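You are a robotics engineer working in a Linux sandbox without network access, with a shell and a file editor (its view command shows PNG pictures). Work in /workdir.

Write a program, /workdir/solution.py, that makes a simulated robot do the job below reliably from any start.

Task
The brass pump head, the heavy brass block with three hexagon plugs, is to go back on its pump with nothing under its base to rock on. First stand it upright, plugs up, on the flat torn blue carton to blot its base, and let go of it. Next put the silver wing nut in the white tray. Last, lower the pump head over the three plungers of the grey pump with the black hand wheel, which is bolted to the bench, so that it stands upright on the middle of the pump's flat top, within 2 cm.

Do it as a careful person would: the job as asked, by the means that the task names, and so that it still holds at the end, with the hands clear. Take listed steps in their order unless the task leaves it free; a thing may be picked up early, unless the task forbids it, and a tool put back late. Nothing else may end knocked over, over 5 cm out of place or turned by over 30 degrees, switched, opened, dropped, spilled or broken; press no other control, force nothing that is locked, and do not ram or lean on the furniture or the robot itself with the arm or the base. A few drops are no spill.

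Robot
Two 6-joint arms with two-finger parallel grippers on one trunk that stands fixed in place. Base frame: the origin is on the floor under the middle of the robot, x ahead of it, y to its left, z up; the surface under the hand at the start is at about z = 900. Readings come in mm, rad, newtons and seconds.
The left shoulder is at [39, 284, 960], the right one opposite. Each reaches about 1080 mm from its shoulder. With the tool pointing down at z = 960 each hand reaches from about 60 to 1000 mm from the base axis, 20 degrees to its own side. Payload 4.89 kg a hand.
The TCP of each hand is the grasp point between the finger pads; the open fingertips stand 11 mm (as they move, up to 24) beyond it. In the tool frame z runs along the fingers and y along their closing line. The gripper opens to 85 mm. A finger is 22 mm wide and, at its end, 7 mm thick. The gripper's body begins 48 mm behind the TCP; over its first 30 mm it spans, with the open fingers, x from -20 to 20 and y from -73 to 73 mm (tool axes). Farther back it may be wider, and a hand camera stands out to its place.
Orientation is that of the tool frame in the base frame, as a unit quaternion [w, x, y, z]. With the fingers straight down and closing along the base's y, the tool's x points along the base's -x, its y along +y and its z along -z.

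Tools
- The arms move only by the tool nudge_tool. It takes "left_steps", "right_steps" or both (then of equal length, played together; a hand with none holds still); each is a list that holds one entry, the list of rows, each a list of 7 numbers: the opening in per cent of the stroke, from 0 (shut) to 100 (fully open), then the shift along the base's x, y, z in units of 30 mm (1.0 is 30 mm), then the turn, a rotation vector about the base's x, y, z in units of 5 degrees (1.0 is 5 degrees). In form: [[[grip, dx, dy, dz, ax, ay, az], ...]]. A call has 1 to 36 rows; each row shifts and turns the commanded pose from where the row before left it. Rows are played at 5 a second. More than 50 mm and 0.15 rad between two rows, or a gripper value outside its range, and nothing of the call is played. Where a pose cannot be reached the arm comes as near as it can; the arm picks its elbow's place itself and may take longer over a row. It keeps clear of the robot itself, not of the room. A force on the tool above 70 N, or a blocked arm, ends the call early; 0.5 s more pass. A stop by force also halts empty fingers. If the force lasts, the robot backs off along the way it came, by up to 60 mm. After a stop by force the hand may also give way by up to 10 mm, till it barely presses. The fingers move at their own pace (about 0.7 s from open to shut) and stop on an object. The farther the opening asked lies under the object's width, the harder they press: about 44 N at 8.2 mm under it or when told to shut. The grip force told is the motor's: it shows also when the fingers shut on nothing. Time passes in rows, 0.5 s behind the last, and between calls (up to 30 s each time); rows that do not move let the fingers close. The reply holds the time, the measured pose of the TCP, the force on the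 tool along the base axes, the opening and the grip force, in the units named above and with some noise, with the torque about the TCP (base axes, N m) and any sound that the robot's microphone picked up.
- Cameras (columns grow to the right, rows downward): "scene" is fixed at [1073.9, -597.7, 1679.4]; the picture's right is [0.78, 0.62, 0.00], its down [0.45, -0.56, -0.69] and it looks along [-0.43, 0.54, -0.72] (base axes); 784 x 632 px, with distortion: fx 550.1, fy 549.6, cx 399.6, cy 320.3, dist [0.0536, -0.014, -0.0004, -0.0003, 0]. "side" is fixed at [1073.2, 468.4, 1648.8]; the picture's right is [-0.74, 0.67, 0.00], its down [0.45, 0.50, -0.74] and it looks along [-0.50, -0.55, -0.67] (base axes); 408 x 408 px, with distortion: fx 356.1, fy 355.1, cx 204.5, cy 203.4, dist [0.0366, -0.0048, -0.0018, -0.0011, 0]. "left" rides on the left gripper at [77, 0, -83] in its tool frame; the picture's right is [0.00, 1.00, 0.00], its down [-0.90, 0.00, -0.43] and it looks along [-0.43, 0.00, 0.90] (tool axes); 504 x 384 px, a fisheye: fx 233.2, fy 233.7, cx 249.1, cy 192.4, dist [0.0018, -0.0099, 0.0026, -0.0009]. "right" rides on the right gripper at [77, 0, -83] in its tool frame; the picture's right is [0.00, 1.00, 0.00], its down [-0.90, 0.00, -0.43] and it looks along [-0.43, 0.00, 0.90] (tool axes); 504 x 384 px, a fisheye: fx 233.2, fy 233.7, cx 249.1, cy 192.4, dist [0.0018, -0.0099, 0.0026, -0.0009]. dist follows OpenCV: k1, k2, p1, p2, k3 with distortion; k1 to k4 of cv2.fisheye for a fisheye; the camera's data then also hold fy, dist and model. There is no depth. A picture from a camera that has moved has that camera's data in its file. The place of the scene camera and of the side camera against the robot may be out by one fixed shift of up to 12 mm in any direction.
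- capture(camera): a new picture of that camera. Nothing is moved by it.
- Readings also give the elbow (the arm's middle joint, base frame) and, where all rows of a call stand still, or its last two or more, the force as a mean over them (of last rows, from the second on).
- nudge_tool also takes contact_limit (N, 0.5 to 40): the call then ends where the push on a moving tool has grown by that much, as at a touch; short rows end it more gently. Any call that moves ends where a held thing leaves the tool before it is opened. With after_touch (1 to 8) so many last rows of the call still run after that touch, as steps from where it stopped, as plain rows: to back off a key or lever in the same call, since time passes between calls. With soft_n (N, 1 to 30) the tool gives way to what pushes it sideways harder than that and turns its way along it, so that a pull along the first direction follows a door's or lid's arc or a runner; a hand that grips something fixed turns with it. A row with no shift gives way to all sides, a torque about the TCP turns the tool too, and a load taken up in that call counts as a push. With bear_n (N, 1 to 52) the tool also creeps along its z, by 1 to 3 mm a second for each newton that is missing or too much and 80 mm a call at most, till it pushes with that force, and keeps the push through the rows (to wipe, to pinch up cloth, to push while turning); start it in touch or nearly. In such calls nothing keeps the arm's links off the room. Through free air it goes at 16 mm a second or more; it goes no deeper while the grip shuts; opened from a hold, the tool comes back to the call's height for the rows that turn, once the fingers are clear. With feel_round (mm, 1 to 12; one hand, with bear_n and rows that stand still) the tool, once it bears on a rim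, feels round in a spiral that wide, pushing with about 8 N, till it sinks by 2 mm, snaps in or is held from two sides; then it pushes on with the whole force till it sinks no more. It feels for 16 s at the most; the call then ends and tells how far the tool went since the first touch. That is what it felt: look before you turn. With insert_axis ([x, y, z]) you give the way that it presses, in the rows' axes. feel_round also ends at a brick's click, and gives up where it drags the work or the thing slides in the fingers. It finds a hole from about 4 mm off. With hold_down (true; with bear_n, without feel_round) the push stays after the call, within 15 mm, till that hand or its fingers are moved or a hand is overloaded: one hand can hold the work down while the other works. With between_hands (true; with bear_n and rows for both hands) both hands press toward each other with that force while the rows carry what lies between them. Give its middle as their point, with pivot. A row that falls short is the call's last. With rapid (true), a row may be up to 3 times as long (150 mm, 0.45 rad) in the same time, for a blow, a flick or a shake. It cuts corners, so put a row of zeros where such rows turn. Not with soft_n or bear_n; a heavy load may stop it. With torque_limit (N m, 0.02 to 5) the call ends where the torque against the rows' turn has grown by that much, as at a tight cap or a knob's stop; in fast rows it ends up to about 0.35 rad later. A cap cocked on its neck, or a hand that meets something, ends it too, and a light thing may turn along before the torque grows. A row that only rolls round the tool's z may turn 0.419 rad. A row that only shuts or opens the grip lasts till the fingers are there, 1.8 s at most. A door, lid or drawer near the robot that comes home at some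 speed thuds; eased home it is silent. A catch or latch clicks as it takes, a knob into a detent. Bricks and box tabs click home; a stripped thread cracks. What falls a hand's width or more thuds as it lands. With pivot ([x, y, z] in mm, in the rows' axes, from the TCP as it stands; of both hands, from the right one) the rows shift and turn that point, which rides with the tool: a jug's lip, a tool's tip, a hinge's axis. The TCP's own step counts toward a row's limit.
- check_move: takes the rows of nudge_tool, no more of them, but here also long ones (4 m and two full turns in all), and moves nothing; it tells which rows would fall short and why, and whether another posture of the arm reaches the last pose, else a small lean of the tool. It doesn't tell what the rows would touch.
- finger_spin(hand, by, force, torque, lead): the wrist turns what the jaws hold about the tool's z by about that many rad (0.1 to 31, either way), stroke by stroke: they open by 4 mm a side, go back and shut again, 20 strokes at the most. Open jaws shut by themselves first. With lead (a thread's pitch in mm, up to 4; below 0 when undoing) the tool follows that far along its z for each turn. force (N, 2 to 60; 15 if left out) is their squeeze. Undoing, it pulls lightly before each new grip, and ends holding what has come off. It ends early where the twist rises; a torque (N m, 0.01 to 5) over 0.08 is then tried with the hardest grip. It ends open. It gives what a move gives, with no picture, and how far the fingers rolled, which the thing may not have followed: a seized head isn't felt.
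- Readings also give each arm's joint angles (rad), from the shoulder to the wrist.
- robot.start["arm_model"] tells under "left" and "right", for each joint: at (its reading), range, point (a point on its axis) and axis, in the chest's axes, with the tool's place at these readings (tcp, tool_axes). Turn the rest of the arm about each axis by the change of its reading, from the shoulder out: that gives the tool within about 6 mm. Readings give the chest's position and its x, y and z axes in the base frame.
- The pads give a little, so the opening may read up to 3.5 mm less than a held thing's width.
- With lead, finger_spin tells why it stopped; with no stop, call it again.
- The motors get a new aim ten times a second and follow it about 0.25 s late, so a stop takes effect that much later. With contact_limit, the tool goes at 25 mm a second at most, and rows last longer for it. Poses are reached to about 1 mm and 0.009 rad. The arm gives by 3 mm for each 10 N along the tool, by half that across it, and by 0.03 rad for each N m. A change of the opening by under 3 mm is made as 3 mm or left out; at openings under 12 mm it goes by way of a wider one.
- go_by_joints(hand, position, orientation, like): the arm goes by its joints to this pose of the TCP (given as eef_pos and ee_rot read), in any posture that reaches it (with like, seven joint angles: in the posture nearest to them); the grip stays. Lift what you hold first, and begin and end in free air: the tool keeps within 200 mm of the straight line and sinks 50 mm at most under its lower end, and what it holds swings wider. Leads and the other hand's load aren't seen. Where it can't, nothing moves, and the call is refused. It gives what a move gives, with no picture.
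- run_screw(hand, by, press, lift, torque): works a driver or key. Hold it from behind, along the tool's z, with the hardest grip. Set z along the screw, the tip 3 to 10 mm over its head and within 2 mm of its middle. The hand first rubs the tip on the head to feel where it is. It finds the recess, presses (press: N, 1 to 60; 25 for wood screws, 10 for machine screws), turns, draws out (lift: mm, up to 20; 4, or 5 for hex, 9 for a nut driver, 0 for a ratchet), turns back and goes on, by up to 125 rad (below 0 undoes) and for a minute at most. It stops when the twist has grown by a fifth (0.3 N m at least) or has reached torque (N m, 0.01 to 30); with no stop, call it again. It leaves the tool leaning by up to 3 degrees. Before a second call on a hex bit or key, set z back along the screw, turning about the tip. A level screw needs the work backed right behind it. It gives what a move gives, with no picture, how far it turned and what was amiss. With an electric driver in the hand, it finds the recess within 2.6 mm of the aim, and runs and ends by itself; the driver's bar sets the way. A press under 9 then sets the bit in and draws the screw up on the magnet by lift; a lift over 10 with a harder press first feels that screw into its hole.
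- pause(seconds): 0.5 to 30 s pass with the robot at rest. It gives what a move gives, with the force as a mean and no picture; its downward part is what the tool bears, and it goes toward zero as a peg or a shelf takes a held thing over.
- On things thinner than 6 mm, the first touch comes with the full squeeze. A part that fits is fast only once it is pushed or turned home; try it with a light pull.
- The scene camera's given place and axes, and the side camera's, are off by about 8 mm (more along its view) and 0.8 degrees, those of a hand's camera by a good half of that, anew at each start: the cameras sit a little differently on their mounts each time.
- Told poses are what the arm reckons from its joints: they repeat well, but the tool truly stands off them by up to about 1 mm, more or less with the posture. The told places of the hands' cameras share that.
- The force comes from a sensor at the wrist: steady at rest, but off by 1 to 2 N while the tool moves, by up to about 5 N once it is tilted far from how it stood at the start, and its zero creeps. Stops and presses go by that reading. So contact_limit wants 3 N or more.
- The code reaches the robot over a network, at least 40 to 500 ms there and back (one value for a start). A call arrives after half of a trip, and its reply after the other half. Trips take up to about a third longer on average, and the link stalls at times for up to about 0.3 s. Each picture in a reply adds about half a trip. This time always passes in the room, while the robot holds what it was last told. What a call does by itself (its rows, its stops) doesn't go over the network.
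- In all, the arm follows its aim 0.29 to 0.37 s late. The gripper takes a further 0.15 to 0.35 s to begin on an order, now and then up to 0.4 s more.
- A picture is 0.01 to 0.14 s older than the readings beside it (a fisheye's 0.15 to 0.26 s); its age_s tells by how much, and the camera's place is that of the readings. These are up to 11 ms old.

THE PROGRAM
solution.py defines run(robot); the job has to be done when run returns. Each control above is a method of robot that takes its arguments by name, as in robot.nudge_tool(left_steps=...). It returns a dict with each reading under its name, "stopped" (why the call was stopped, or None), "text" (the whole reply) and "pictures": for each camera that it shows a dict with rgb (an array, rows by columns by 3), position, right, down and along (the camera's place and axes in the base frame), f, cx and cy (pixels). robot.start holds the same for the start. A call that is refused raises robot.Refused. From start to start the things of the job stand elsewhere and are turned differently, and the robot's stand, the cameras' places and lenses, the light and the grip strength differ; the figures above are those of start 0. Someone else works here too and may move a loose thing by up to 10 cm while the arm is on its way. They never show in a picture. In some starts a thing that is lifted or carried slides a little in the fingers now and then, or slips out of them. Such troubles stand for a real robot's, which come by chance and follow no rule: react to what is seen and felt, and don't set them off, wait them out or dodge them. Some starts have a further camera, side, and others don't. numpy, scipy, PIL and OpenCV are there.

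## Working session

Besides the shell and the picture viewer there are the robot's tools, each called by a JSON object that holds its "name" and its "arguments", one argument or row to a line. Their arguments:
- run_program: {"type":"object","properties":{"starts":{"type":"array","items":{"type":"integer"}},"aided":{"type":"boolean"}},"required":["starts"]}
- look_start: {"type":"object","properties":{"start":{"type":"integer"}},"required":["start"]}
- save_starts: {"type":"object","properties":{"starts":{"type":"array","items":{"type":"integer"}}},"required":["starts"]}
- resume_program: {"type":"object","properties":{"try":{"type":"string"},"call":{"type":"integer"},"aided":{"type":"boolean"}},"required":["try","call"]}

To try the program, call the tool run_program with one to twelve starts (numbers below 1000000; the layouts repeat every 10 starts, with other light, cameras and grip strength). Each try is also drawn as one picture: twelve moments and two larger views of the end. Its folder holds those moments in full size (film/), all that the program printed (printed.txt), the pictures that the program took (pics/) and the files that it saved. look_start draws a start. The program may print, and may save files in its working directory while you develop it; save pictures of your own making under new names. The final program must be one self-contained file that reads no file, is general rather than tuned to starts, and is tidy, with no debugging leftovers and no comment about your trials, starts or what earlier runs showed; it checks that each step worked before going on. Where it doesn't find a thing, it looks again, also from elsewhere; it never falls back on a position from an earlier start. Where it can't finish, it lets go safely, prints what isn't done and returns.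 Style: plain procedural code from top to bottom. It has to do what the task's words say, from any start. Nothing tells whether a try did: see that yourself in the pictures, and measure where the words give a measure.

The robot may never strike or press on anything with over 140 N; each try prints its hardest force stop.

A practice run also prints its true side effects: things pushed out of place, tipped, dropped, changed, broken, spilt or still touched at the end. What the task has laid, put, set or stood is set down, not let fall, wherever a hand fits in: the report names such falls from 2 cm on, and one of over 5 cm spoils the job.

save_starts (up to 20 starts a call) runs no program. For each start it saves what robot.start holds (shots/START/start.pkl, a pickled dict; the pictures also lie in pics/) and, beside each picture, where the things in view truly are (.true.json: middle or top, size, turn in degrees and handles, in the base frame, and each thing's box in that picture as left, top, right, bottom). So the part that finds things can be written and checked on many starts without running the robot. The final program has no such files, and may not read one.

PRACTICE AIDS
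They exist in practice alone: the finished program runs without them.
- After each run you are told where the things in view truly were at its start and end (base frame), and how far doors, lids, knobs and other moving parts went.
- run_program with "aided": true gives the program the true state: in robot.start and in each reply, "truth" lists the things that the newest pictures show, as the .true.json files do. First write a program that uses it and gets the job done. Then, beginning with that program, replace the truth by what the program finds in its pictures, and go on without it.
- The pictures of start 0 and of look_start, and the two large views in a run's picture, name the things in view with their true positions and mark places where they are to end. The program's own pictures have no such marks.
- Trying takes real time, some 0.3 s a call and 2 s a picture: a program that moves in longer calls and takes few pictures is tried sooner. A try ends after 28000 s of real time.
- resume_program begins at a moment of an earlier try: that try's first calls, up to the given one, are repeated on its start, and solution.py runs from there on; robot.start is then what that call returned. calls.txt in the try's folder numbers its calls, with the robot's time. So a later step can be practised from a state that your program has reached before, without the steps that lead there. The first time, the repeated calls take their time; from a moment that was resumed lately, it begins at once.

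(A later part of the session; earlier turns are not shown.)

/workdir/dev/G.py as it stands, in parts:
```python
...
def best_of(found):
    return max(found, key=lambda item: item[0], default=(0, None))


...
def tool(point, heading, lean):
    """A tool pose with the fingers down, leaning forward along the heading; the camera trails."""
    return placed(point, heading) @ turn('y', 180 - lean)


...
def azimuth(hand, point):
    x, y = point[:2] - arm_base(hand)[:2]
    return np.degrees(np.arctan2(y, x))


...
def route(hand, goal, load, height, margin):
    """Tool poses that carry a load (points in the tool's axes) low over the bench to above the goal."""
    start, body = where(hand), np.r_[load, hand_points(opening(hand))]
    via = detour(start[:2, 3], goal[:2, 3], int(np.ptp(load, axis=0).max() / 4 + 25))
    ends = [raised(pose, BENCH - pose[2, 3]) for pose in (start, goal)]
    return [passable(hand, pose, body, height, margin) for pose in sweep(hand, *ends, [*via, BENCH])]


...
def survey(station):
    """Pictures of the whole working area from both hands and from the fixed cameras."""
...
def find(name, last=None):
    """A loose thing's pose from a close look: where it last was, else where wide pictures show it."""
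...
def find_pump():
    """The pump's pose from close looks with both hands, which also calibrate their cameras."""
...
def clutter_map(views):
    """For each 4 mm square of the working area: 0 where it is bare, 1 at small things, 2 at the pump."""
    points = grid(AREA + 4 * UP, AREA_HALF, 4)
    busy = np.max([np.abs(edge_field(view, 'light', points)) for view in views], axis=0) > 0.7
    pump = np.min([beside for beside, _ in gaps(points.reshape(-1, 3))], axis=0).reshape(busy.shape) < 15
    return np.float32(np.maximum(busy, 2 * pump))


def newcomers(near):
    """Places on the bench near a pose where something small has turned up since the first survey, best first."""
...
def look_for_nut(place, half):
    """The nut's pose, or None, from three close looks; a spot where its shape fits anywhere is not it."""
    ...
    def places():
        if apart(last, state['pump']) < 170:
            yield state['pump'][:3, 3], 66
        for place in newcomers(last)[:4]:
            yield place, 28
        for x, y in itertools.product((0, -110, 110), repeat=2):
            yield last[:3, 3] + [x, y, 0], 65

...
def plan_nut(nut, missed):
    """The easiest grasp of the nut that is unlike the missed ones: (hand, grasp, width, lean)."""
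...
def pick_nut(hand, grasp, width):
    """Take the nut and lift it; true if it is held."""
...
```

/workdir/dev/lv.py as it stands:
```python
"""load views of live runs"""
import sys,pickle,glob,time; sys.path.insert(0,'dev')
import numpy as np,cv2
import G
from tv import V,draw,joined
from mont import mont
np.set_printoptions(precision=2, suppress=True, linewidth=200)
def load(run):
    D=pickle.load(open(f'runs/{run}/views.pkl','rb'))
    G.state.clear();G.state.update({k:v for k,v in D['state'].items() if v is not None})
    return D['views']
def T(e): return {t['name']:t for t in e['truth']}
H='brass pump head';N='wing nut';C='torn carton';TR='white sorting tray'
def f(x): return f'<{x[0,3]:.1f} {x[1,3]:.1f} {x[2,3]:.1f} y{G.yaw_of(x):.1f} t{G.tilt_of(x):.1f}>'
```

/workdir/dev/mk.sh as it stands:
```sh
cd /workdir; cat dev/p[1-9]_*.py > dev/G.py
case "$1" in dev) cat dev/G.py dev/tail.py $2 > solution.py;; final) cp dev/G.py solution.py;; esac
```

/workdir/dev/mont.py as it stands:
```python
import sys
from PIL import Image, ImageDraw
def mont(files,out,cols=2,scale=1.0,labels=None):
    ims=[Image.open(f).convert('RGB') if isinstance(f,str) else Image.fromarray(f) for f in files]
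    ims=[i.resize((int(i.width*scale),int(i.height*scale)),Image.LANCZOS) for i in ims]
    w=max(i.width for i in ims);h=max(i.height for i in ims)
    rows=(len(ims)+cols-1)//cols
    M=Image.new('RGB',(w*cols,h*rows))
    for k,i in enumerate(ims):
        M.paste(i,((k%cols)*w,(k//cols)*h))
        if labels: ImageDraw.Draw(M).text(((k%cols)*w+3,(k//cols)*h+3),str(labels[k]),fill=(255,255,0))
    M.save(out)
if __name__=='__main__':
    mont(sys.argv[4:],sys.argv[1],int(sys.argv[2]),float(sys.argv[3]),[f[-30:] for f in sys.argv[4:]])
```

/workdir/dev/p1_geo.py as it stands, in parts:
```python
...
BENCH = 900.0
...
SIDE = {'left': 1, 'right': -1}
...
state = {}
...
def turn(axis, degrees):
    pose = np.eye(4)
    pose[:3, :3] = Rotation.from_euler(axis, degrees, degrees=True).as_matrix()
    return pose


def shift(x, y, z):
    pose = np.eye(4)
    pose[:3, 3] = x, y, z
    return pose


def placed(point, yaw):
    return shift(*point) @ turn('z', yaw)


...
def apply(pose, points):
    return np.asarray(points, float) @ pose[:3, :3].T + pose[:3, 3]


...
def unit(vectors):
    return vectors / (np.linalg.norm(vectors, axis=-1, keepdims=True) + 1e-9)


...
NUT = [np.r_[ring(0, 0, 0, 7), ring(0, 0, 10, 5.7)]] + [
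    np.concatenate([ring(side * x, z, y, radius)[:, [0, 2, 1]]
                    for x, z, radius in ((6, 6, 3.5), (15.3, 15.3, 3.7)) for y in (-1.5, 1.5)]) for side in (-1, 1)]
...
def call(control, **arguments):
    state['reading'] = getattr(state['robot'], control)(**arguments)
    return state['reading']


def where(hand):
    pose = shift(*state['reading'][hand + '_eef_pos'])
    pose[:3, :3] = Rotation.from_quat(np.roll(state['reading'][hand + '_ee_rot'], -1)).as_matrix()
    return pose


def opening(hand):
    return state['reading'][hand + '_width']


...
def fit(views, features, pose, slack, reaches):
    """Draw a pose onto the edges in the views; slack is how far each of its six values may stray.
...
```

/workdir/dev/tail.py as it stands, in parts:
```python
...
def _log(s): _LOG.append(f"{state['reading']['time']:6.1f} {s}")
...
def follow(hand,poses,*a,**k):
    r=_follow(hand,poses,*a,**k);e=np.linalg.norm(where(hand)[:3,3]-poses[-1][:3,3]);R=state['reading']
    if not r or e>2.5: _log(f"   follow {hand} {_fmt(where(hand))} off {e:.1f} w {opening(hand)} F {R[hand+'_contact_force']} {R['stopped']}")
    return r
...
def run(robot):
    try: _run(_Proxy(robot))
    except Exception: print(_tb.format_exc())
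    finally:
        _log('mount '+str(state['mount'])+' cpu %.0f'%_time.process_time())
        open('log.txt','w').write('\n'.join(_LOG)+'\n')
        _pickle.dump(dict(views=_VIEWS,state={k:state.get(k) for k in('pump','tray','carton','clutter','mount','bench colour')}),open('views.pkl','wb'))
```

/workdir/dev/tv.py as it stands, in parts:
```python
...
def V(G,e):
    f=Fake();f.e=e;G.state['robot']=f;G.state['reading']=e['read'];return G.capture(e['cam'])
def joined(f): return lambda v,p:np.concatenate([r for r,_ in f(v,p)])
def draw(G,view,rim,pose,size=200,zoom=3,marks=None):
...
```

View /tmp/v.png

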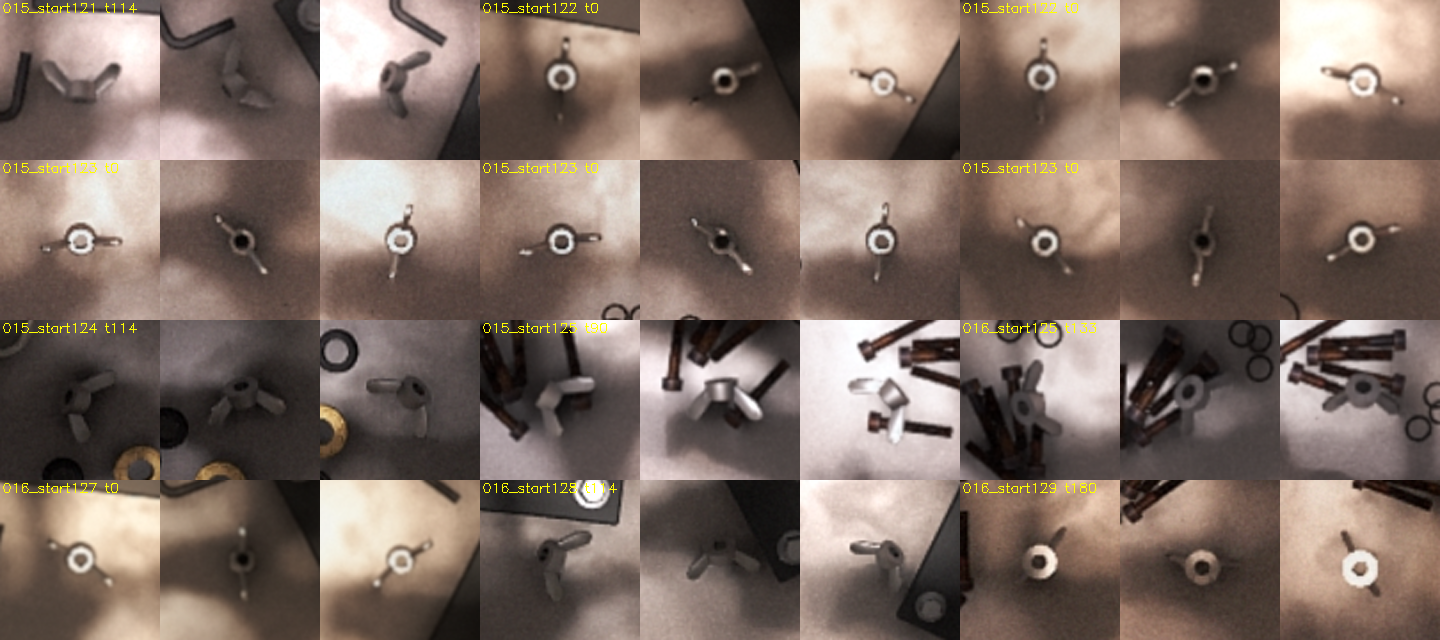

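```bash
cd /workdir && cat > dev/loop.py <<'EOF'

# ---- development only: drop the nut at random places and look at it
import os as _os,re as _re
def _true_nut():
    for e in _VIEWS[::-1][:6]:
        for t in e['truth']:
            if t['name']=='wing nut': return t
def _run(robot):
    k=int(_re.search(r'start(\d+)',_os.getcwd())[1]);rng=np.random.default_rng(k)
    state.clear()
    state.update({'robot': robot, 'reading': robot.start, 'mount': {}, 'bench colour': {},'grip': dict.fromkeys(SIDE, 100)})
    state['first survey'] = survey(0);state['pump'] = find_pump();state['clutter'] = clutter_map(state['first survey'][:2])
    state['head']=find('pump head');state['tray']=find('empty tray');state['carton']=find('carton')
    P=state['pump'][:3,3];nut=look_for_nut(P,66);missed=[]
    for it in range(9):
        hand,grasp,width,lean=plan_nut(nut,missed);held=np.linalg.inv(grasp)@nut
        ok=pick_nut(hand,grasp,width);_log(f'PICK {ok} w {opening(hand)}');last=nut
        if ok:
            missed=[]
            while True:
                d=[(-20,-290),(-115,-290),(-85,-420),(-110,-125),(-60,-200),(-200,-250)][rng.integers(6)]
                g=P[:2]+d+rng.normal(0,28,2)
                if np.linalg.norm(g-state['tray'][:2,3])>95 and np.linalg.norm(g-state['head'][:2,3])>130: break
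            goal=tool([*g,BENCH+60],azimuth(hand,g)+rng.uniform(-60,60),rng.uniform(0,25))
            follow(hand,route(hand,goal,apply(held,np.concatenate(NUT)),38,10),25)
            v=unit(rng.normal(0,1,2))*rng.uniform(0,.7)
            call('nudge_tool',**{hand+'_steps':[[[0,*-v,0,0,0,0]]*2+[[0,*v,0,0,0,0]]*1+[[45,*v,0,0,0,0]]*4]});state['grip'][hand]=45
            last=where(hand)
        else: missed.append(grasp)
        n0=len(_VIEWS);places=newcomers(last);t=_true_nut()
        if t is None: _log('no truth');break
        c=np.array(t['centre']);near=[i for i,p in enumerate(places) if np.linalg.norm(p[:2]-c[:2])<30]
        n1=len(_VIEWS);nut=look_for_nut(places[near[0]] if near else c,28)
        _log(f'CASE {n0} {n1} {last[0,3]:.0f} {last[1,3]:.0f} rank {near} true {t["centre"]} {t["yaw"]} {t["tilt"]}')
        if nut is None or np.linalg.norm(apply(nut,[0,0,10])-c)>6:
            _log('WRONG');nut=placed(c,t['yaw'])@turn('x',t['tilt'])@shift(0,0,-10)
EOF
sed -i 's/    try: _run(_Proxy(robot))/    try: globals()["_run"](_Proxy(robot))/' dev/tail.py; sh dev/mk.sh dev dev/loop.py
```

```text
(no output)
```

{"name": "run_program", "arguments": {
  "starts": [130,131,132,133,134,135],
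  "aided": true
}}

```text
start 130: the program ran to its end; ended at 566 s after 224 calls; force stops 0; side effects: brass spacer was pushed out of place; large o ring was pushed out of place; picture: runs/017_start130/film.png
truly, at the start (base frame, mm): brass pump head middle [550.0, 150.0, 924.0], turned -90.0 degrees; torn carton middle [860.0, -331.0, 908.0], turned -4.0 degrees; wing nut middle [799.0, 107.0, 992.0], turned -90.0 degrees; white sorting tray middle [425.0, -48.0, 909.0], turned -169.0 degrees; pump deck top [790.0, 160.0, 982.0], turned -90.0 degrees; water seal middle [680.0, -281.0, 902.0], turned 10.0 degrees; large o-ring middle [669.0, -136.0, 901.0], turned 20.0 degrees; scuffed brass spacer middle [701.0, -250.0, 904.0], turned -70.0 degrees; large o-ring middle [677.0, -113.0, 902.0], turned -70.0 degrees; water seal middle [699.0, -292.0, 902.0], turned -50.0 degrees; large o-ring middle [686.0, -115.0, 901.0], turned 0.0 degrees; oil seal middle [720.0, -223.0, 902.0], turned -90.0 degrees; clean brass spacer middle [728.0, -277.0, 904.0], turned -12.0 degrees; oil seal middle [735.0, -242.0, 902.0], turned -60.0 degrees; water seal middle [725.0, -303.0, 902.0], turned -90.0 degrees; back-up washer middle [721.0, -133.0, 901.0], turned -90.0 degrees
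truly, at the end (base frame, mm): brass pump head middle [550.0, 150.0, 924.0], turned -90.0 degrees; torn carton middle [860.0, -331.0, 908.0], turned -4.0 degrees; wing nut middle [679.0, -84.0, 910.0], turned -134.0 degrees; white sorting tray middle [425.0, -48.0, 909.0], turned -169.0 degrees; pump deck top [790.0, 160.0, 982.0], turned -90.0 degrees; small o-ring middle [736.0, -76.0, 902.0], turned 0.0 degrees; large o-ring middle [694.0, -105.0, 901.0], turned -23.0 degrees; small o-ring middle [735.0, -84.0, 901.0], turned -90.0 degrees; large o-ring middle [719.0, -109.0, 901.0], turned 0.0 degrees; small o-ring middle [750.0, -77.0, 901.0], turned -31.0 degrees; hex key middle [680.0, 35.0, 902.0], turned -10.0 degrees; rusty bolt middle [771.0, -95.0, 904.0], turned -109.0 degrees; large o-ring middle [667.0, -138.0, 901.0], turned 18.0 degrees; back-up washer middle [721.0, -135.0, 901.0], turned -89.0 degrees; rusty bolt middle [766.0, -115.0, 904.0], turned -98.0 degrees; back-up washer middle [738.0, -135.0, 902.0], turned -49.0 degrees
truly, parts that move: left pump plunger slides from -4 (shut) to 4 (open) mm: -0 at the start, -0 to -0 on the way, -0 at the end; middle pump plunger slides from -4 (shut) to 4 (open) mm: 3.5 at the start, 3.5 to 3.5 on the way, 3.5 at the end; right pump plunger slides from -4 (shut) to 4 (open) mm: -3.5 at the start, -3.5 to -3.5 on the way, -3.5 at the end; pump hand wheel turns from 0 (shut) to 360 (open) degrees: 0 at the start, 0 to 0 on the way, 0 at the end; torn carton flap turns from 0 (shut) to 120 (open) degrees: 2.4 at the start, 2.4 to 2.4 on the way, 2.4 at the end

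start 131: the program ran to its end; ended at 545 s after 223 calls; force stops 0; side effects: rusty bolt was pushed out of place; picture: runs/017_start131/film.png
truly, at the start (base frame, mm): brass pump head middle [450.0, 150.0, 924.0], turned -90.0 degrees; torn carton middle [771.0, -218.0, 907.0], turned -49.0 degrees; wing nut middle [699.0, 107.0, 992.0], turned -90.0 degrees; white sorting tray middle [469.0, -294.0, 909.0], turned 144.0 degrees; pump deck top [690.0, 160.0, 982.0], turned -90.0 degrees; valve plug middle [450.0, 150.0, 951.0], turned -90.0 degrees; valve plug middle [450.0, 180.0, 951.0], turned -90.0 degrees; valve plug middle [450.0, 120.0, 951.0], turned -90.0 degrees; middle pump plunger middle [690.0, 160.0, 991.0], slid to 3.5 (shut -4.0, open 4.0); left pump plunger middle [690.0, 190.0, 987.0], slid to -0.0 (shut -4.0, open 4.0); worn oil seal middle [690.0, 160.0, 984.0], turned -40.0 degrees; worn oil seal middle [690.0, 130.0, 984.0], turned 10.0 degrees; right pump plunger middle [690.0, 130.0, 984.0], slid to -3.5 (shut -4.0, open 4.0); worn oil seal middle [690.0, 190.0, 984.0], turned -90.0 degrees; hex key middle [580.0, 35.0, 902.0], turned -10.0 degrees; pump hand wheel middle [690.0, 246.0, 948.0], turned to 0.0 degrees (shut 0.0, open 360.0)
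truly, at the end (base frame, mm): brass pump head middle [450.0, 150.0, 924.0], turned -90.0 degrees; torn carton middle [771.0, -218.0, 908.0], turned -50.0 degrees; wing nut middle [674.0, -151.0, 905.0], turned 57.0 degrees; white sorting tray middle [469.0, -294.0, 909.0], turned 144.0 degrees; pump deck top [690.0, 160.0, 982.0], turned -90.0 degrees; rusty bolt middle [672.0, -126.0, 904.0], turned 79.0 degrees; rusty bolt middle [679.0, -110.0, 904.0], turned 67.0 degrees; rusty bolt middle [667.0, -116.0, 904.0], turned -99.0 degrees; rusty bolt middle [678.0, -98.0, 904.0], turned -122.0 degrees; rusty bolt middle [687.0, -95.0, 904.0], turned 58.0 degrees; back-up washer middle [635.0, -132.0, 902.0], turned -56.0 degrees; back-up washer middle [629.0, -134.0, 902.0], turned -73.0 degrees; back-up washer middle [621.0, -133.0, 901.0], turned -90.0 degrees; small o-ring middle [650.0, -76.0, 901.0], turned -30.0 degrees; small o-ring middle [635.0, -83.0, 901.0], turned -90.0 degrees; small o-ring middle [636.0, -75.0, 902.0], turned 0.0 degrees
truly, parts that move: middle pump plunger slides from -4 (shut) to 4 (open) mm: 3.5 at the start, 3.5 to 3.5 on the way, 3.5 at the end; left pump plunger slides from -4 (shut) to 4 (open) mm: -0 at the start, -0 to -0 on the way, -0 at the end; right pump plunger slides from -4 (shut) to 4 (open) mm: -3.5 at the start, -3.5 to -3.5 on the way, -3.5 at the end; pump hand wheel turns from 0 (shut) to 360 (open) degrees: 0 at the start, 0 to 0 on the way, 0 at the end; torn carton flap turns from 0 (shut) to 120 (open) degrees: -0 at the start, -6 to -0 on the way, -6 at the end

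start 132: the program ran to its end; ended at 522 s after 220 calls; force stops 0; side effects: large o ring was pushed out of place; picture: runs/017_start132/film.png
truly, at the start (base frame, mm): brass pump head middle [500.0, 200.0, 924.0], turned -90.0 degrees; torn carton middle [882.0, -265.0, 907.0], turned -172.0 degrees; wing nut middle [749.0, 157.0, 992.0], turned -90.0 degrees; white sorting tray middle [418.0, -19.0, 909.0], turned -85.0 degrees; pump deck top [740.0, 210.0, 982.0], turned -90.0 degrees; valve plug middle [500.0, 230.0, 951.0], turned -90.0 degrees; valve plug middle [500.0, 200.0, 951.0], turned -90.0 degrees; valve plug middle [500.0, 170.0, 951.0], turned -90.0 degrees; middle pump plunger middle [740.0, 210.0, 991.0], slid to 3.5 (shut -4.0, open 4.0); left pump plunger middle [740.0, 240.0, 987.0], slid to -0.0 (shut -4.0, open 4.0); worn oil seal middle [740.0, 240.0, 984.0], turned -90.0 degrees; worn oil seal middle [740.0, 210.0, 984.0], turned -40.0 degrees; worn oil seal middle [740.0, 180.0, 984.0], turned 10.0 degrees; right pump plunger middle [740.0, 180.0, 984.0], slid to -3.5 (shut -4.0, open 4.0); pump hand wheel middle [740.0, 296.0, 948.0], turned to 0.0 degrees (shut 0.0, open 360.0); hex key middle [630.0, 85.0, 902.0], turned -10.0 degrees
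truly, at the end (base frame, mm): brass pump head middle [500.0, 200.0, 924.0], turned -90.0 degrees; torn carton middle [882.0, -265.0, 907.0], turned -172.0 degrees; wing nut middle [724.0, -103.0, 905.0], turned -160.0 degrees; white sorting tray middle [418.0, -19.0, 909.0], turned -85.0 degrees; pump deck top [740.0, 210.0, 982.0], turned -90.0 degrees; rusty bolt middle [716.0, -65.0, 904.0], turned -98.0 degrees; rusty bolt middle [723.0, -59.0, 904.0], turned 79.0 degrees; rusty bolt middle [740.0, -72.0, 904.0], turned 111.0 degrees; rusty bolt middle [735.0, -48.0, 904.0], turned 56.0 degrees; rusty bolt middle [720.0, -48.0, 904.0], turned -116.0 degrees; back-up washer middle [685.0, -82.0, 902.0], turned -56.0 degrees; large o-ring middle [731.0, -115.0, 901.0], turned 58.0 degrees; back-up washer middle [679.0, -84.0, 902.0], turned -73.0 degrees; back-up washer middle [671.0, -83.0, 901.0], turned -90.0 degrees; small o-ring middle [684.0, -41.0, 901.0], turned -124.0 degrees; small o-ring middle [705.0, -19.0, 901.0], turned -46.0 degrees
truly, parts that move: middle pump plunger slides from -4 (shut) to 4 (open) mm: 3.5 at the start, 3.5 to 3.5 on the way, 3.5 at the end; left pump plunger slides from -4 (shut) to 4 (open) mm: -0 at the start, -0 to -0 on the way, -0 at the end; right pump plunger slides from -4 (shut) to 4 (open) mm: -3.5 at the start, -3.5 to -3.5 on the way, -3.5 at the end; pump hand wheel turns from 0 (shut) to 360 (open) degrees: 0 at the start, 0 to 0 on the way, 0 at the end; torn carton flap turns from 0 (shut) to 120 (open) degrees: -0 at the start, -0 to -0 on the way, -0 at the end; top right spares cabinet drawer slides from 0 (shut) to 125 (open) mm: 0 at the start, 0 to 0 on the way, 0 at the end; middle right spares cabinet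 drawer slides from 0 (shut) to 125 (open) mm: 0 at the start, 0 to 0 on the way, 0 at the end; top third spares cabinet drawer slides from 0 (shut) to 125 (open) mm: 0 at the start, 0 to 0 on the way, 0 at the end

start 133: the program ran to its end; ended at 535 s after 222 calls; force stops 0; side effects: rusty bolt was pushed out of place; picture: runs/017_start133/film.png
truly, at the start (base frame, mm): brass pump head middle [500.0, 200.0, 924.0], turned -90.0 degrees; torn carton middle [899.0, -273.0, 907.0], turned -134.0 degrees; wing nut middle [749.0, 157.0, 992.0], turned -90.0 degrees; white sorting tray middle [542.0, -224.0, 909.0], turned -178.0 degrees; pump deck top [740.0, 210.0, 982.0], turned -90.0 degrees; valve plug middle [500.0, 170.0, 951.0], turned -90.0 degrees; valve plug middle [500.0, 200.0, 951.0], turned -90.0 degrees; valve plug middle [500.0, 230.0, 951.0], turned -90.0 degrees; middle pump plunger middle [740.0, 210.0, 991.0], slid to 3.5 (shut -4.0, open 4.0); worn oil seal middle [740.0, 180.0, 984.0], turned 10.0 degrees; right pump plunger middle [740.0, 180.0, 984.0], slid to -3.5 (shut -4.0, open 4.0); worn oil seal middle [740.0, 210.0, 984.0], turned -40.0 degrees; left pump plunger middle [740.0, 240.0, 987.0], slid to -0.0 (shut -4.0, open 4.0); worn oil seal middle [740.0, 240.0, 984.0], turned -90.0 degrees; hex key middle [630.0, 85.0, 902.0], turned -10.0 degrees; pump hand wheel middle [740.0, 296.0, 948.0], turned to 0.0 degrees (shut 0.0, open 360.0)
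truly, at the end (base frame, mm): brass pump head middle [500.0, 200.0, 924.0], turned -90.0 degrees; torn carton middle [899.0, -273.0, 907.0], turned -134.0 degrees; wing nut middle [738.0, -45.0, 910.0], turned -166.0 degrees; white sorting tray middle [542.0, -224.0, 909.0], turned -178.0 degrees; pump deck top [740.0, 210.0, 982.0], turned -90.0 degrees; rusty bolt middle [741.0, -36.0, 904.0], turned -114.0 degrees; rusty bolt middle [722.0, -45.0, 904.0], turned -115.0 degrees; small o-ring middle [700.0, -26.0, 901.0], turned -30.0 degrees; rusty bolt middle [723.0, -60.0, 904.0], turned 80.0 degrees; small o-ring middle [686.0, -25.0, 902.0], turned 0.0 degrees; rusty bolt middle [716.0, -65.0, 904.0], turned -97.0 degrees; small o-ring middle [685.0, -33.0, 901.0], turned -90.0 degrees; rusty bolt middle [740.0, -72.0, 904.0], turned 111.0 degrees; back-up washer middle [685.0, -82.0, 902.0], turned -56.0 degrees; back-up washer middle [679.0, -84.0, 902.0], turned -73.0 degrees; back-up washer middle [671.0, -83.0, 901.0], turned -90.0 degrees
truly, parts that move: middle pump plunger slides from -4 (shut) to 4 (open) mm: 3.5 at the start, 3.5 to 3.5 on the way, 3.5 at the end; right pump plunger slides from -4 (shut) to 4 (open) mm: -3.5 at the start, -3.5 to -3.5 on the way, -3.5 at the end; left pump plunger slides from -4 (shut) to 4 (open) mm: -0 at the start, -0 to -0 on the way, -0 at the end; pump hand wheel turns from 0 (shut) to 360 (open) degrees: 0 at the start, 0 to 0 on the way, 0 at the end; torn carton flap turns from 0 (shut) to 120 (open) degrees: -0 at the start, -0 to -0 on the way, -0 at the end; top right spares cabinet drawer slides from 0 (shut) to 125 (open) mm: 0 at the start, 0 to 0 on the way, 0 at the end; middle right spares cabinet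 drawer slides from 0 (shut) to 125 (open) mm: 0 at the start, 0 to 0 on the way, 0 at the end; top third spares cabinet drawer slides from 0 (shut) to 125 (open) mm: 0 at the start, 0 to 0 on the way, 0 at the end

start 134: the program ran to its end; ended at 608 s after 218 calls; force stops 0; side effects: none; picture: runs/017_start134/film.png
truly, at the start (base frame, mm): brass pump head middle [500.0, 100.0, 924.0], turned -90.0 degrees; torn carton middle [823.0, -300.0, 907.0], turned 64.0 degrees; wing nut middle [749.0, 57.0, 992.0], turned -90.0 degrees; white sorting tray middle [517.0, -272.0, 909.0], turned -66.0 degrees; pump deck top [740.0, 110.0, 982.0], turned -90.0 degrees; valve plug middle [500.0, 130.0, 951.0], turned -90.0 degrees; valve plug middle [500.0, 100.0, 951.0], turned -90.0 degrees; valve plug middle [500.0, 70.0, 951.0], turned -90.0 degrees; water seal middle [630.0, -331.0, 902.0], turned 10.0 degrees; scuffed brass spacer middle [651.0, -300.0, 904.0], turned -70.0 degrees; middle pump plunger middle [740.0, 110.0, 991.0], slid to 3.5 (shut -4.0, open 4.0); left pump plunger middle [740.0, 140.0, 987.0], slid to -0.0 (shut -4.0, open 4.0); worn oil seal middle [740.0, 140.0, 984.0], turned -90.0 degrees; large o-ring middle [619.0, -186.0, 901.0], turned 20.0 degrees; worn oil seal middle [740.0, 110.0, 984.0], turned -40.0 degrees; water seal middle [649.0, -342.0, 902.0], turned -50.0 degrees
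truly, at the end (base frame, mm): brass pump head middle [500.0, 100.0, 924.0], turned -90.0 degrees; torn carton middle [823.0, -300.0, 907.0], turned 64.0 degrees; wing nut middle [717.0, -203.0, 905.0], turned 33.0 degrees; white sorting tray middle [517.0, -272.0, 909.0], turned -67.0 degrees; pump deck top [740.0, 110.0, 982.0], turned -90.0 degrees; rusty bolt middle [716.0, -165.0, 904.0], turned -97.0 degrees; rusty bolt middle [723.0, -159.0, 904.0], turned 79.0 degrees; rusty bolt middle [740.0, -172.0, 904.0], turned 111.0 degrees; rusty bolt middle [720.0, -148.0, 904.0], turned -116.0 degrees; rusty bolt middle [735.0, -148.0, 904.0], turned 56.0 degrees; back-up washer middle [688.0, -181.0, 902.0], turned -52.0 degrees; back-up washer middle [679.0, -186.0, 901.0], turned -68.0 degrees; small o-ring middle [700.0, -126.0, 901.0], turned -30.0 degrees; back-up washer middle [668.0, -186.0, 901.0], turned -87.0 degrees; small o-ring middle [685.0, -134.0, 901.0], turned -90.0 degrees; small o-ring middle [686.0, -125.0, 902.0], turned 0.0 degrees
truly, parts that move: middle pump plunger slides from -4 (shut) to 4 (open) mm: 3.5 at the start, 3.5 to 3.5 on the way, 3.5 at the end; left pump plunger slides from -4 (shut) to 4 (open) mm: -0 at the start, -0 to -0 on the way, -0 at the end; pump hand wheel turns from 0 (shut) to 360 (open) degrees: 0 at the start, 0 to 0 on the way, 0 at the end; right pump plunger slides from -4 (shut) to 4 (open) mm: -3.5 at the start, -3.5 to -3.5 on the way, -3.5 at the end; torn carton flap turns from 0 (shut) to 120 (open) degrees: -0 at the start, -0 to -0 on the way, -0 at the end

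start 135: the program ran to its end; ended at 526 s after 222 calls; force stops 0; side effects: none; picture: runs/017_start135/film.png
truly, at the start (base frame, mm): brass pump head middle [450.0, 100.0, 924.0], turned -90.0 degrees; torn carton middle [858.0, -383.0, 907.0], turned -156.0 degrees; wing nut middle [699.0, 57.0, 992.0], turned -90.0 degrees; white sorting tray middle [424.0, -339.0, 909.0], turned 113.0 degrees; pump deck top [690.0, 110.0, 982.0], turned -90.0 degrees; valve plug middle [450.0, 70.0, 951.0], turned -90.0 degrees; valve plug middle [450.0, 100.0, 951.0], turned -90.0 degrees; valve plug middle [450.0, 130.0, 951.0], turned -90.0 degrees; scuffed brass spacer middle [601.0, -300.0, 904.0], turned -70.0 degrees; water seal middle [580.0, -331.0, 902.0], turned 10.0 degrees; large o-ring middle [569.0, -186.0, 901.0], turned 20.0 degrees; oil seal middle [620.0, -273.0, 902.0], turned -90.0 degrees; water seal middle [599.0, -342.0, 902.0], turned -50.0 degrees; large o-ring middle [577.0, -163.0, 902.0], turned -70.0 degrees; large o-ring middle [586.0, -165.0, 901.0], turned 0.0 degrees; oil seal middle [635.0, -292.0, 902.0], turned -60.0 degrees
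truly, at the end (base frame, mm): brass pump head middle [450.0, 100.0, 924.0], turned -90.0 degrees; torn carton middle [858.0, -383.0, 907.0], turned -156.0 degrees; wing nut middle [590.0, -11.0, 910.0], turned -62.0 degrees; white sorting tray middle [482.0, -353.0, 909.0], turned 115.0 degrees; pump deck top [690.0, 110.0, 982.0], turned -90.0 degrees; hex key middle [576.0, -19.0, 902.0], turned 8.0 degrees; worn oil seal middle [690.0, 80.0, 984.0], turned 10.0 degrees; right pump plunger middle [690.0, 80.0, 984.0], slid to -3.5 (shut -4.0, open 4.0); middle pump plunger middle [690.0, 110.0, 991.0], slid to 3.5 (shut -4.0, open 4.0); worn oil seal middle [690.0, 110.0, 984.0], turned -40.0 degrees; small o-ring middle [636.0, -125.0, 902.0], turned 0.0 degrees; small o-ring middle [650.0, -126.0, 901.0], turned -30.0 degrees; left pump plunger middle [690.0, 140.0, 987.0], slid to -0.0 (shut -4.0, open 4.0); worn oil seal middle [690.0, 140.0, 984.0], turned -90.0 degrees; small o-ring middle [635.0, -134.0, 901.0], turned -90.0 degrees; valve plug middle [450.0, 70.0, 951.0], turned -90.0 degrees
truly, parts that move: left pump plunger slides from -4 (shut) to 4 (open) mm: -0 at the start, -0 to -0 on the way, -0 at the end; middle pump plunger slides from -4 (shut) to 4 (open) mm: 3.5 at the start, 3.5 to 3.5 on the way, 3.5 at the end; pump hand wheel turns from 0 (shut) to 360 (open) degrees: 0 at the start, 0 to 0 on the way, 0 at the end; right pump plunger slides from -4 (shut) to 4 (open) mm: -3.5 at the start, -3.5 to -3.5 on the way, -3.5 at the end; task lamp button slides from 0 (shut) to 3 (open) mm: -0 at the start, -0 to -0 on the way, -0 at the end; torn carton flap turns from 0 (shut) to 120 (open) degrees: -0 at the start, -0 to -0 on the way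, -0 at the end; top right spares cabinet drawer slides from 0 (shut) to 125 (open) mm: 0 at the start, 0 to 0 on the way, 0 at the end; middle right spares cabinet drawer slides from 0 (shut) to 125 (open) mm: 0 at the start, 0 to 0 on the way, 0 at the end
```

```bash
cd /workdir && for d in runs/017_*; do echo $d; grep -E "PICK|CASE|WRONG" $d/log.txt | cut -c8- | tr '\n' ' ' | sed 's/PICK/\nPICK/g' ; echo; done
```

```text
runs/017_start130

PICK True w 12.5 CASE 16 20 788 -58 rank [0] true [785.0, -98.0, 910.0] 156.0 118 WRONG 
PICK True w 14.9 CASE 23 27 615 -275 rank [0] true [745.0, -270.0, 907.0] -75.0 90 WRONG 
PICK True w 11.3 CASE 30 34 742 -169 rank [1] true [721.0, -121.0, 910.0] 81.0 6 
PICK True w 37.2 CASE 37 41 650 -217 rank [0] true [597.0, -247.0, 906.0] -83.0 90 
PICK False w 0.0 CASE 44 48 590 -248 rank [1] true [655.0, -181.0, 905.0] -75.0 114 
PICK True w 17.3 CASE 51 55 698 56 rank [1] true [770.0, 34.0, 910.0] 13.0 0 
PICK True w 2.9 CASE 58 62 612 -159 rank [1] true [677.0, -97.0, 907.0] 96.0 90 WRONG 
PICK True w 16.8 CASE 65 69 661 -94 rank [0] true [709.0, -105.0, 906.0] -174.0 122 
PICK True w 17.3 CASE 72 76 612 -88 rank [0] true [679.0, -84.0, 910.0] -134.0 0 
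runs/017_start131

PICK True w 12.8 CASE 16 20 675 -288 rank [0] true [651.0, -262.0, 906.0] 166.0 90 WRONG 
PICK True w 8.3 CASE 23 27 539 36 rank [0] true [539.0, 113.0, 910.0] 31.0 0 
PICK True w 12.4 CASE 30 34 685 -228 rank [0] true [678.0, -147.0, 910.0] -156.0 0 
PICK True w 2.7 CASE 37 41 657 -88 rank [0] true [672.0, -91.0, 916.0] -161.0 35 WRONG 
PICK True w 15.6 CASE 44 48 525 -122 rank [0] true [459.0, -156.0, 910.0] -138.0 0 
PICK True w 12.4 CASE 51 55 593 77 rank [0] true [582.0, 138.0, 910.0] 90.0 180 WRONG 
PICK True w 12.4 CASE 58 62 557 86 rank [0] true [565.0, 63.0, 910.0] -124.0 0 
PICK True w 12.4 CASE 65 69 658 -180 rank [0] true [706.0, -173.0, 907.0] -66.0 90 WRONG 
PICK True w 18.4 CASE 72 76 634 -197 rank [] true [674.0, -151.0, 905.0] 57.0 114 
runs/017_start132

PICK True w 12.4 CASE 16 20 493 -60 rank [0] true [536.0, -89.0, 910.0] 15.0 0 
PICK True w 12.4 CASE 23 27 722 -72 rank [0] true [693.0, -22.0, 910.0] 14.0 10 
PICK True w 37.3 CASE 30 34 539 6 rank [0] true [570.0, -33.0, 905.0] 74.0 114 
PICK True w 16.7 CASE 37 41 614 -102 rank [0] true [629.0, -57.0, 910.0] -28.0 0 
PICK True w 12.8 CASE 44 48 668 53 rank [0] true [703.0, 7.0, 910.0] 154.0 180 WRONG 
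PICK True w 12.4 CASE 51 55 610 -114 rank [0] true [601.0, -82.0, 906.0] -82.0 106 WRONG 
PICK True w 37.6 CASE 58 62 565 -48 rank [0] true [538.0, -38.0, 910.0] -32.0 0 
PICK True w 12.4 CASE 65 69 546 -81 rank [0] true [621.0, -10.0, 905.0] -151.0 114 
PICK True w 15.7 CASE 72 76 703 -31 rank [0] true [724.0, -103.0, 905.0] -160.0 114 
runs/017_start133

PICK True w 12.5 CASE 16 20 667 10 rank [0] true [697.0, 24.0, 910.0] 152.0 180 WRONG 
PICK True w 12.5 CASE 23 27 576 4 rank [0] true [612.0, -39.0, 905.0] 156.0 114 WRONG 
PICK True w 8.3 CASE 30 34 641 69 rank [0] true [646.0, 8.0, 905.0] 83.0 114 
PICK True w 8.3 CASE 37 41 674 118 rank [0] true [643.0, 149.0, 905.0] 80.0 114 
PICK True w 16.9 CASE 44 48 614 -11 rank [0] true [700.0, -3.0, 906.0] 44.0 90 WRONG 
PICK True w 15.6 CASE 51 55 692 -14 rank [0] true [698.0, -2.0, 910.0] -25.0 0 
PICK True w 12.5 CASE 58 62 576 -82 rank [0] true [566.0, -84.0, 910.0] 109.0 180 WRONG 
PICK True w 12.5 CASE 65 69 466 38 rank [0] true [512.0, -45.0, 910.0] 109.0 180 WRONG 
PICK True w 12.5 CASE 72 76 664 -98 rank [0] true [738.0, -45.0, 910.0] -166.0 108 
runs/017_start134

PICK True w 12.6 CASE 16 20 638 -77 rank [0] true [713.0, -36.0, 910.0] 72.0 180 WRONG 
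PICK False w 0.0 CASE 23 27 713 -36 rank [0] true [778.0, -86.0, 906.0] 45.0 90 WRONG 
PICK True w 15.5 CASE 30 34 469 -108 rank [0] true [567.0, -154.0, 905.0] 93.0 114 WRONG 
PICK True w 8.9 CASE 37 41 531 -140 rank [0] true [494.0, -184.0, 910.0] -110.0 0 
PICK True w 12.6 CASE 44 48 686 -257 rank [0] true [701.0, -202.0, 906.0] -154.0 90 WRONG 
PICK True w 15.5 CASE 51 55 647 -285 rank [0] true [677.0, -302.0, 905.0] 136.0 114 WRONG 
PICK True w 8.9 CASE 58 62 670 -71 rank [0] true [703.0, -86.0, 910.0] 138.0 0 
PICK True w 12.6 CASE 65 69 539 -115 rank [0] true [477.0, -193.0, 905.0] 125.0 114 WRONG 
PICK True w 15.9 CASE 72 76 699 -146 rank [0] true [717.0, -203.0, 905.0] 33.0 114 
runs/017_start135

PICK True w 12.4 CASE 16 20 588 -331 rank [0] true [618.0, -309.0, 911.0] -123.0 22 WRONG 
PICK True w 2.8 CASE 23 27 508 -238 rank [1] true [578.0, -281.0, 910.0] -124.0 0 
PICK True w 37.2 CASE 30 34 571 -52 rank [0] true [580.0, -132.0, 906.0] -163.0 90 
PICK True w 15.6 CASE 37 41 643 -303 rank [0] true [665.0, -188.0, 905.0] -75.0 114 WRONG 
PICK True w 8.8 CASE 44 48 586 -325 rank [2] true [572.0, -343.0, 906.0] -114.0 90 
PICK False w 0.0 CASE 51 55 580 -347 rank [2] true [570.0, -341.0, 906.0] -116.0 104 
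PICK True w 14.8 CASE 58 62 602 -59 rank [0] true [580.0, -36.0, 906.0] 12.0 90 
PICK True w 15.6 CASE 65 69 600 -146 rank [4] true [667.0, -199.0, 910.0] -115.0 0 WRONG 
PICK True w 12.4 CASE 72 76 559 -23 rank [2] true [590.0, -11.0, 910.0] -62.0 0 
```

```bash
cd /workdir && cat > dev/nc.py <<'EOF'
from lv import *
import re
def cases():
    for d in sorted(glob.glob('runs/017_*')):
        L=load(d[5:]);first=None
        ns=[i for i,e in enumerate(L[:5]) if True]
        for l in open(d+'/log.txt'):
            m=re.search(r'CASE (\d+) (\d+) (\S+) (\S+) rank \[(.*?)\] true (\[.*\]) (\S+) (\S+)',l)
            if m:
                n0,n1=int(m[1]),int(m[2]);k=n1-n0
                if first is None: first=[V(G,e) for e in L[:k]]
                yield dict(run=d[5:],n=n1,first=first,new=[V(G,e) for e in L[n0:n1]],views=[V(G,e) for e in L[n1:n1+3]],last=G.shift(float(m[3]),float(m[4]),930),
                  c=np.array(eval(m[6])),yaw=float(m[7]),tilt=float(m[8]),L=L)
def true_poses(c):
    return [G.placed(c['c'],c['yaw'])@G.turn('x',s*c['tilt'])@G.shift(0,0,-10) for s in (1,-1)]
EOF
cat > dev/u10.py <<'EOF'
from nc import *
rows=[]
for c in cases():
    if c['tilt'] in (90,114,180) and len(rows)<36:
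        s,p=G.best_of([G.fit(c['views'],G.nut_features,p,[1,1,1,1,1,1],(3,2)) for p in true_poses(c)])
        ims=[draw(G,v,joined(G.nut_features)(v,p),p,size=84,zoom=2.6) for v in c['views']]
        r=np.hstack(ims).copy();cv2.putText(r,f"{c['run'][-3:]} {c['n']} t{c['tilt']} {s:.2f}",(2,12),0,.45,(255,255,0),1);rows.append(r)
rows=rows[::2][:18]
cv2.imwrite('/tmp/v.png',np.vstack([np.hstack(rows[i:i+3]) for i in range(0,len(rows)//3*3,3)])[...,::-1])
EOF
python dev/u10.py
```

```text
(no output)
```

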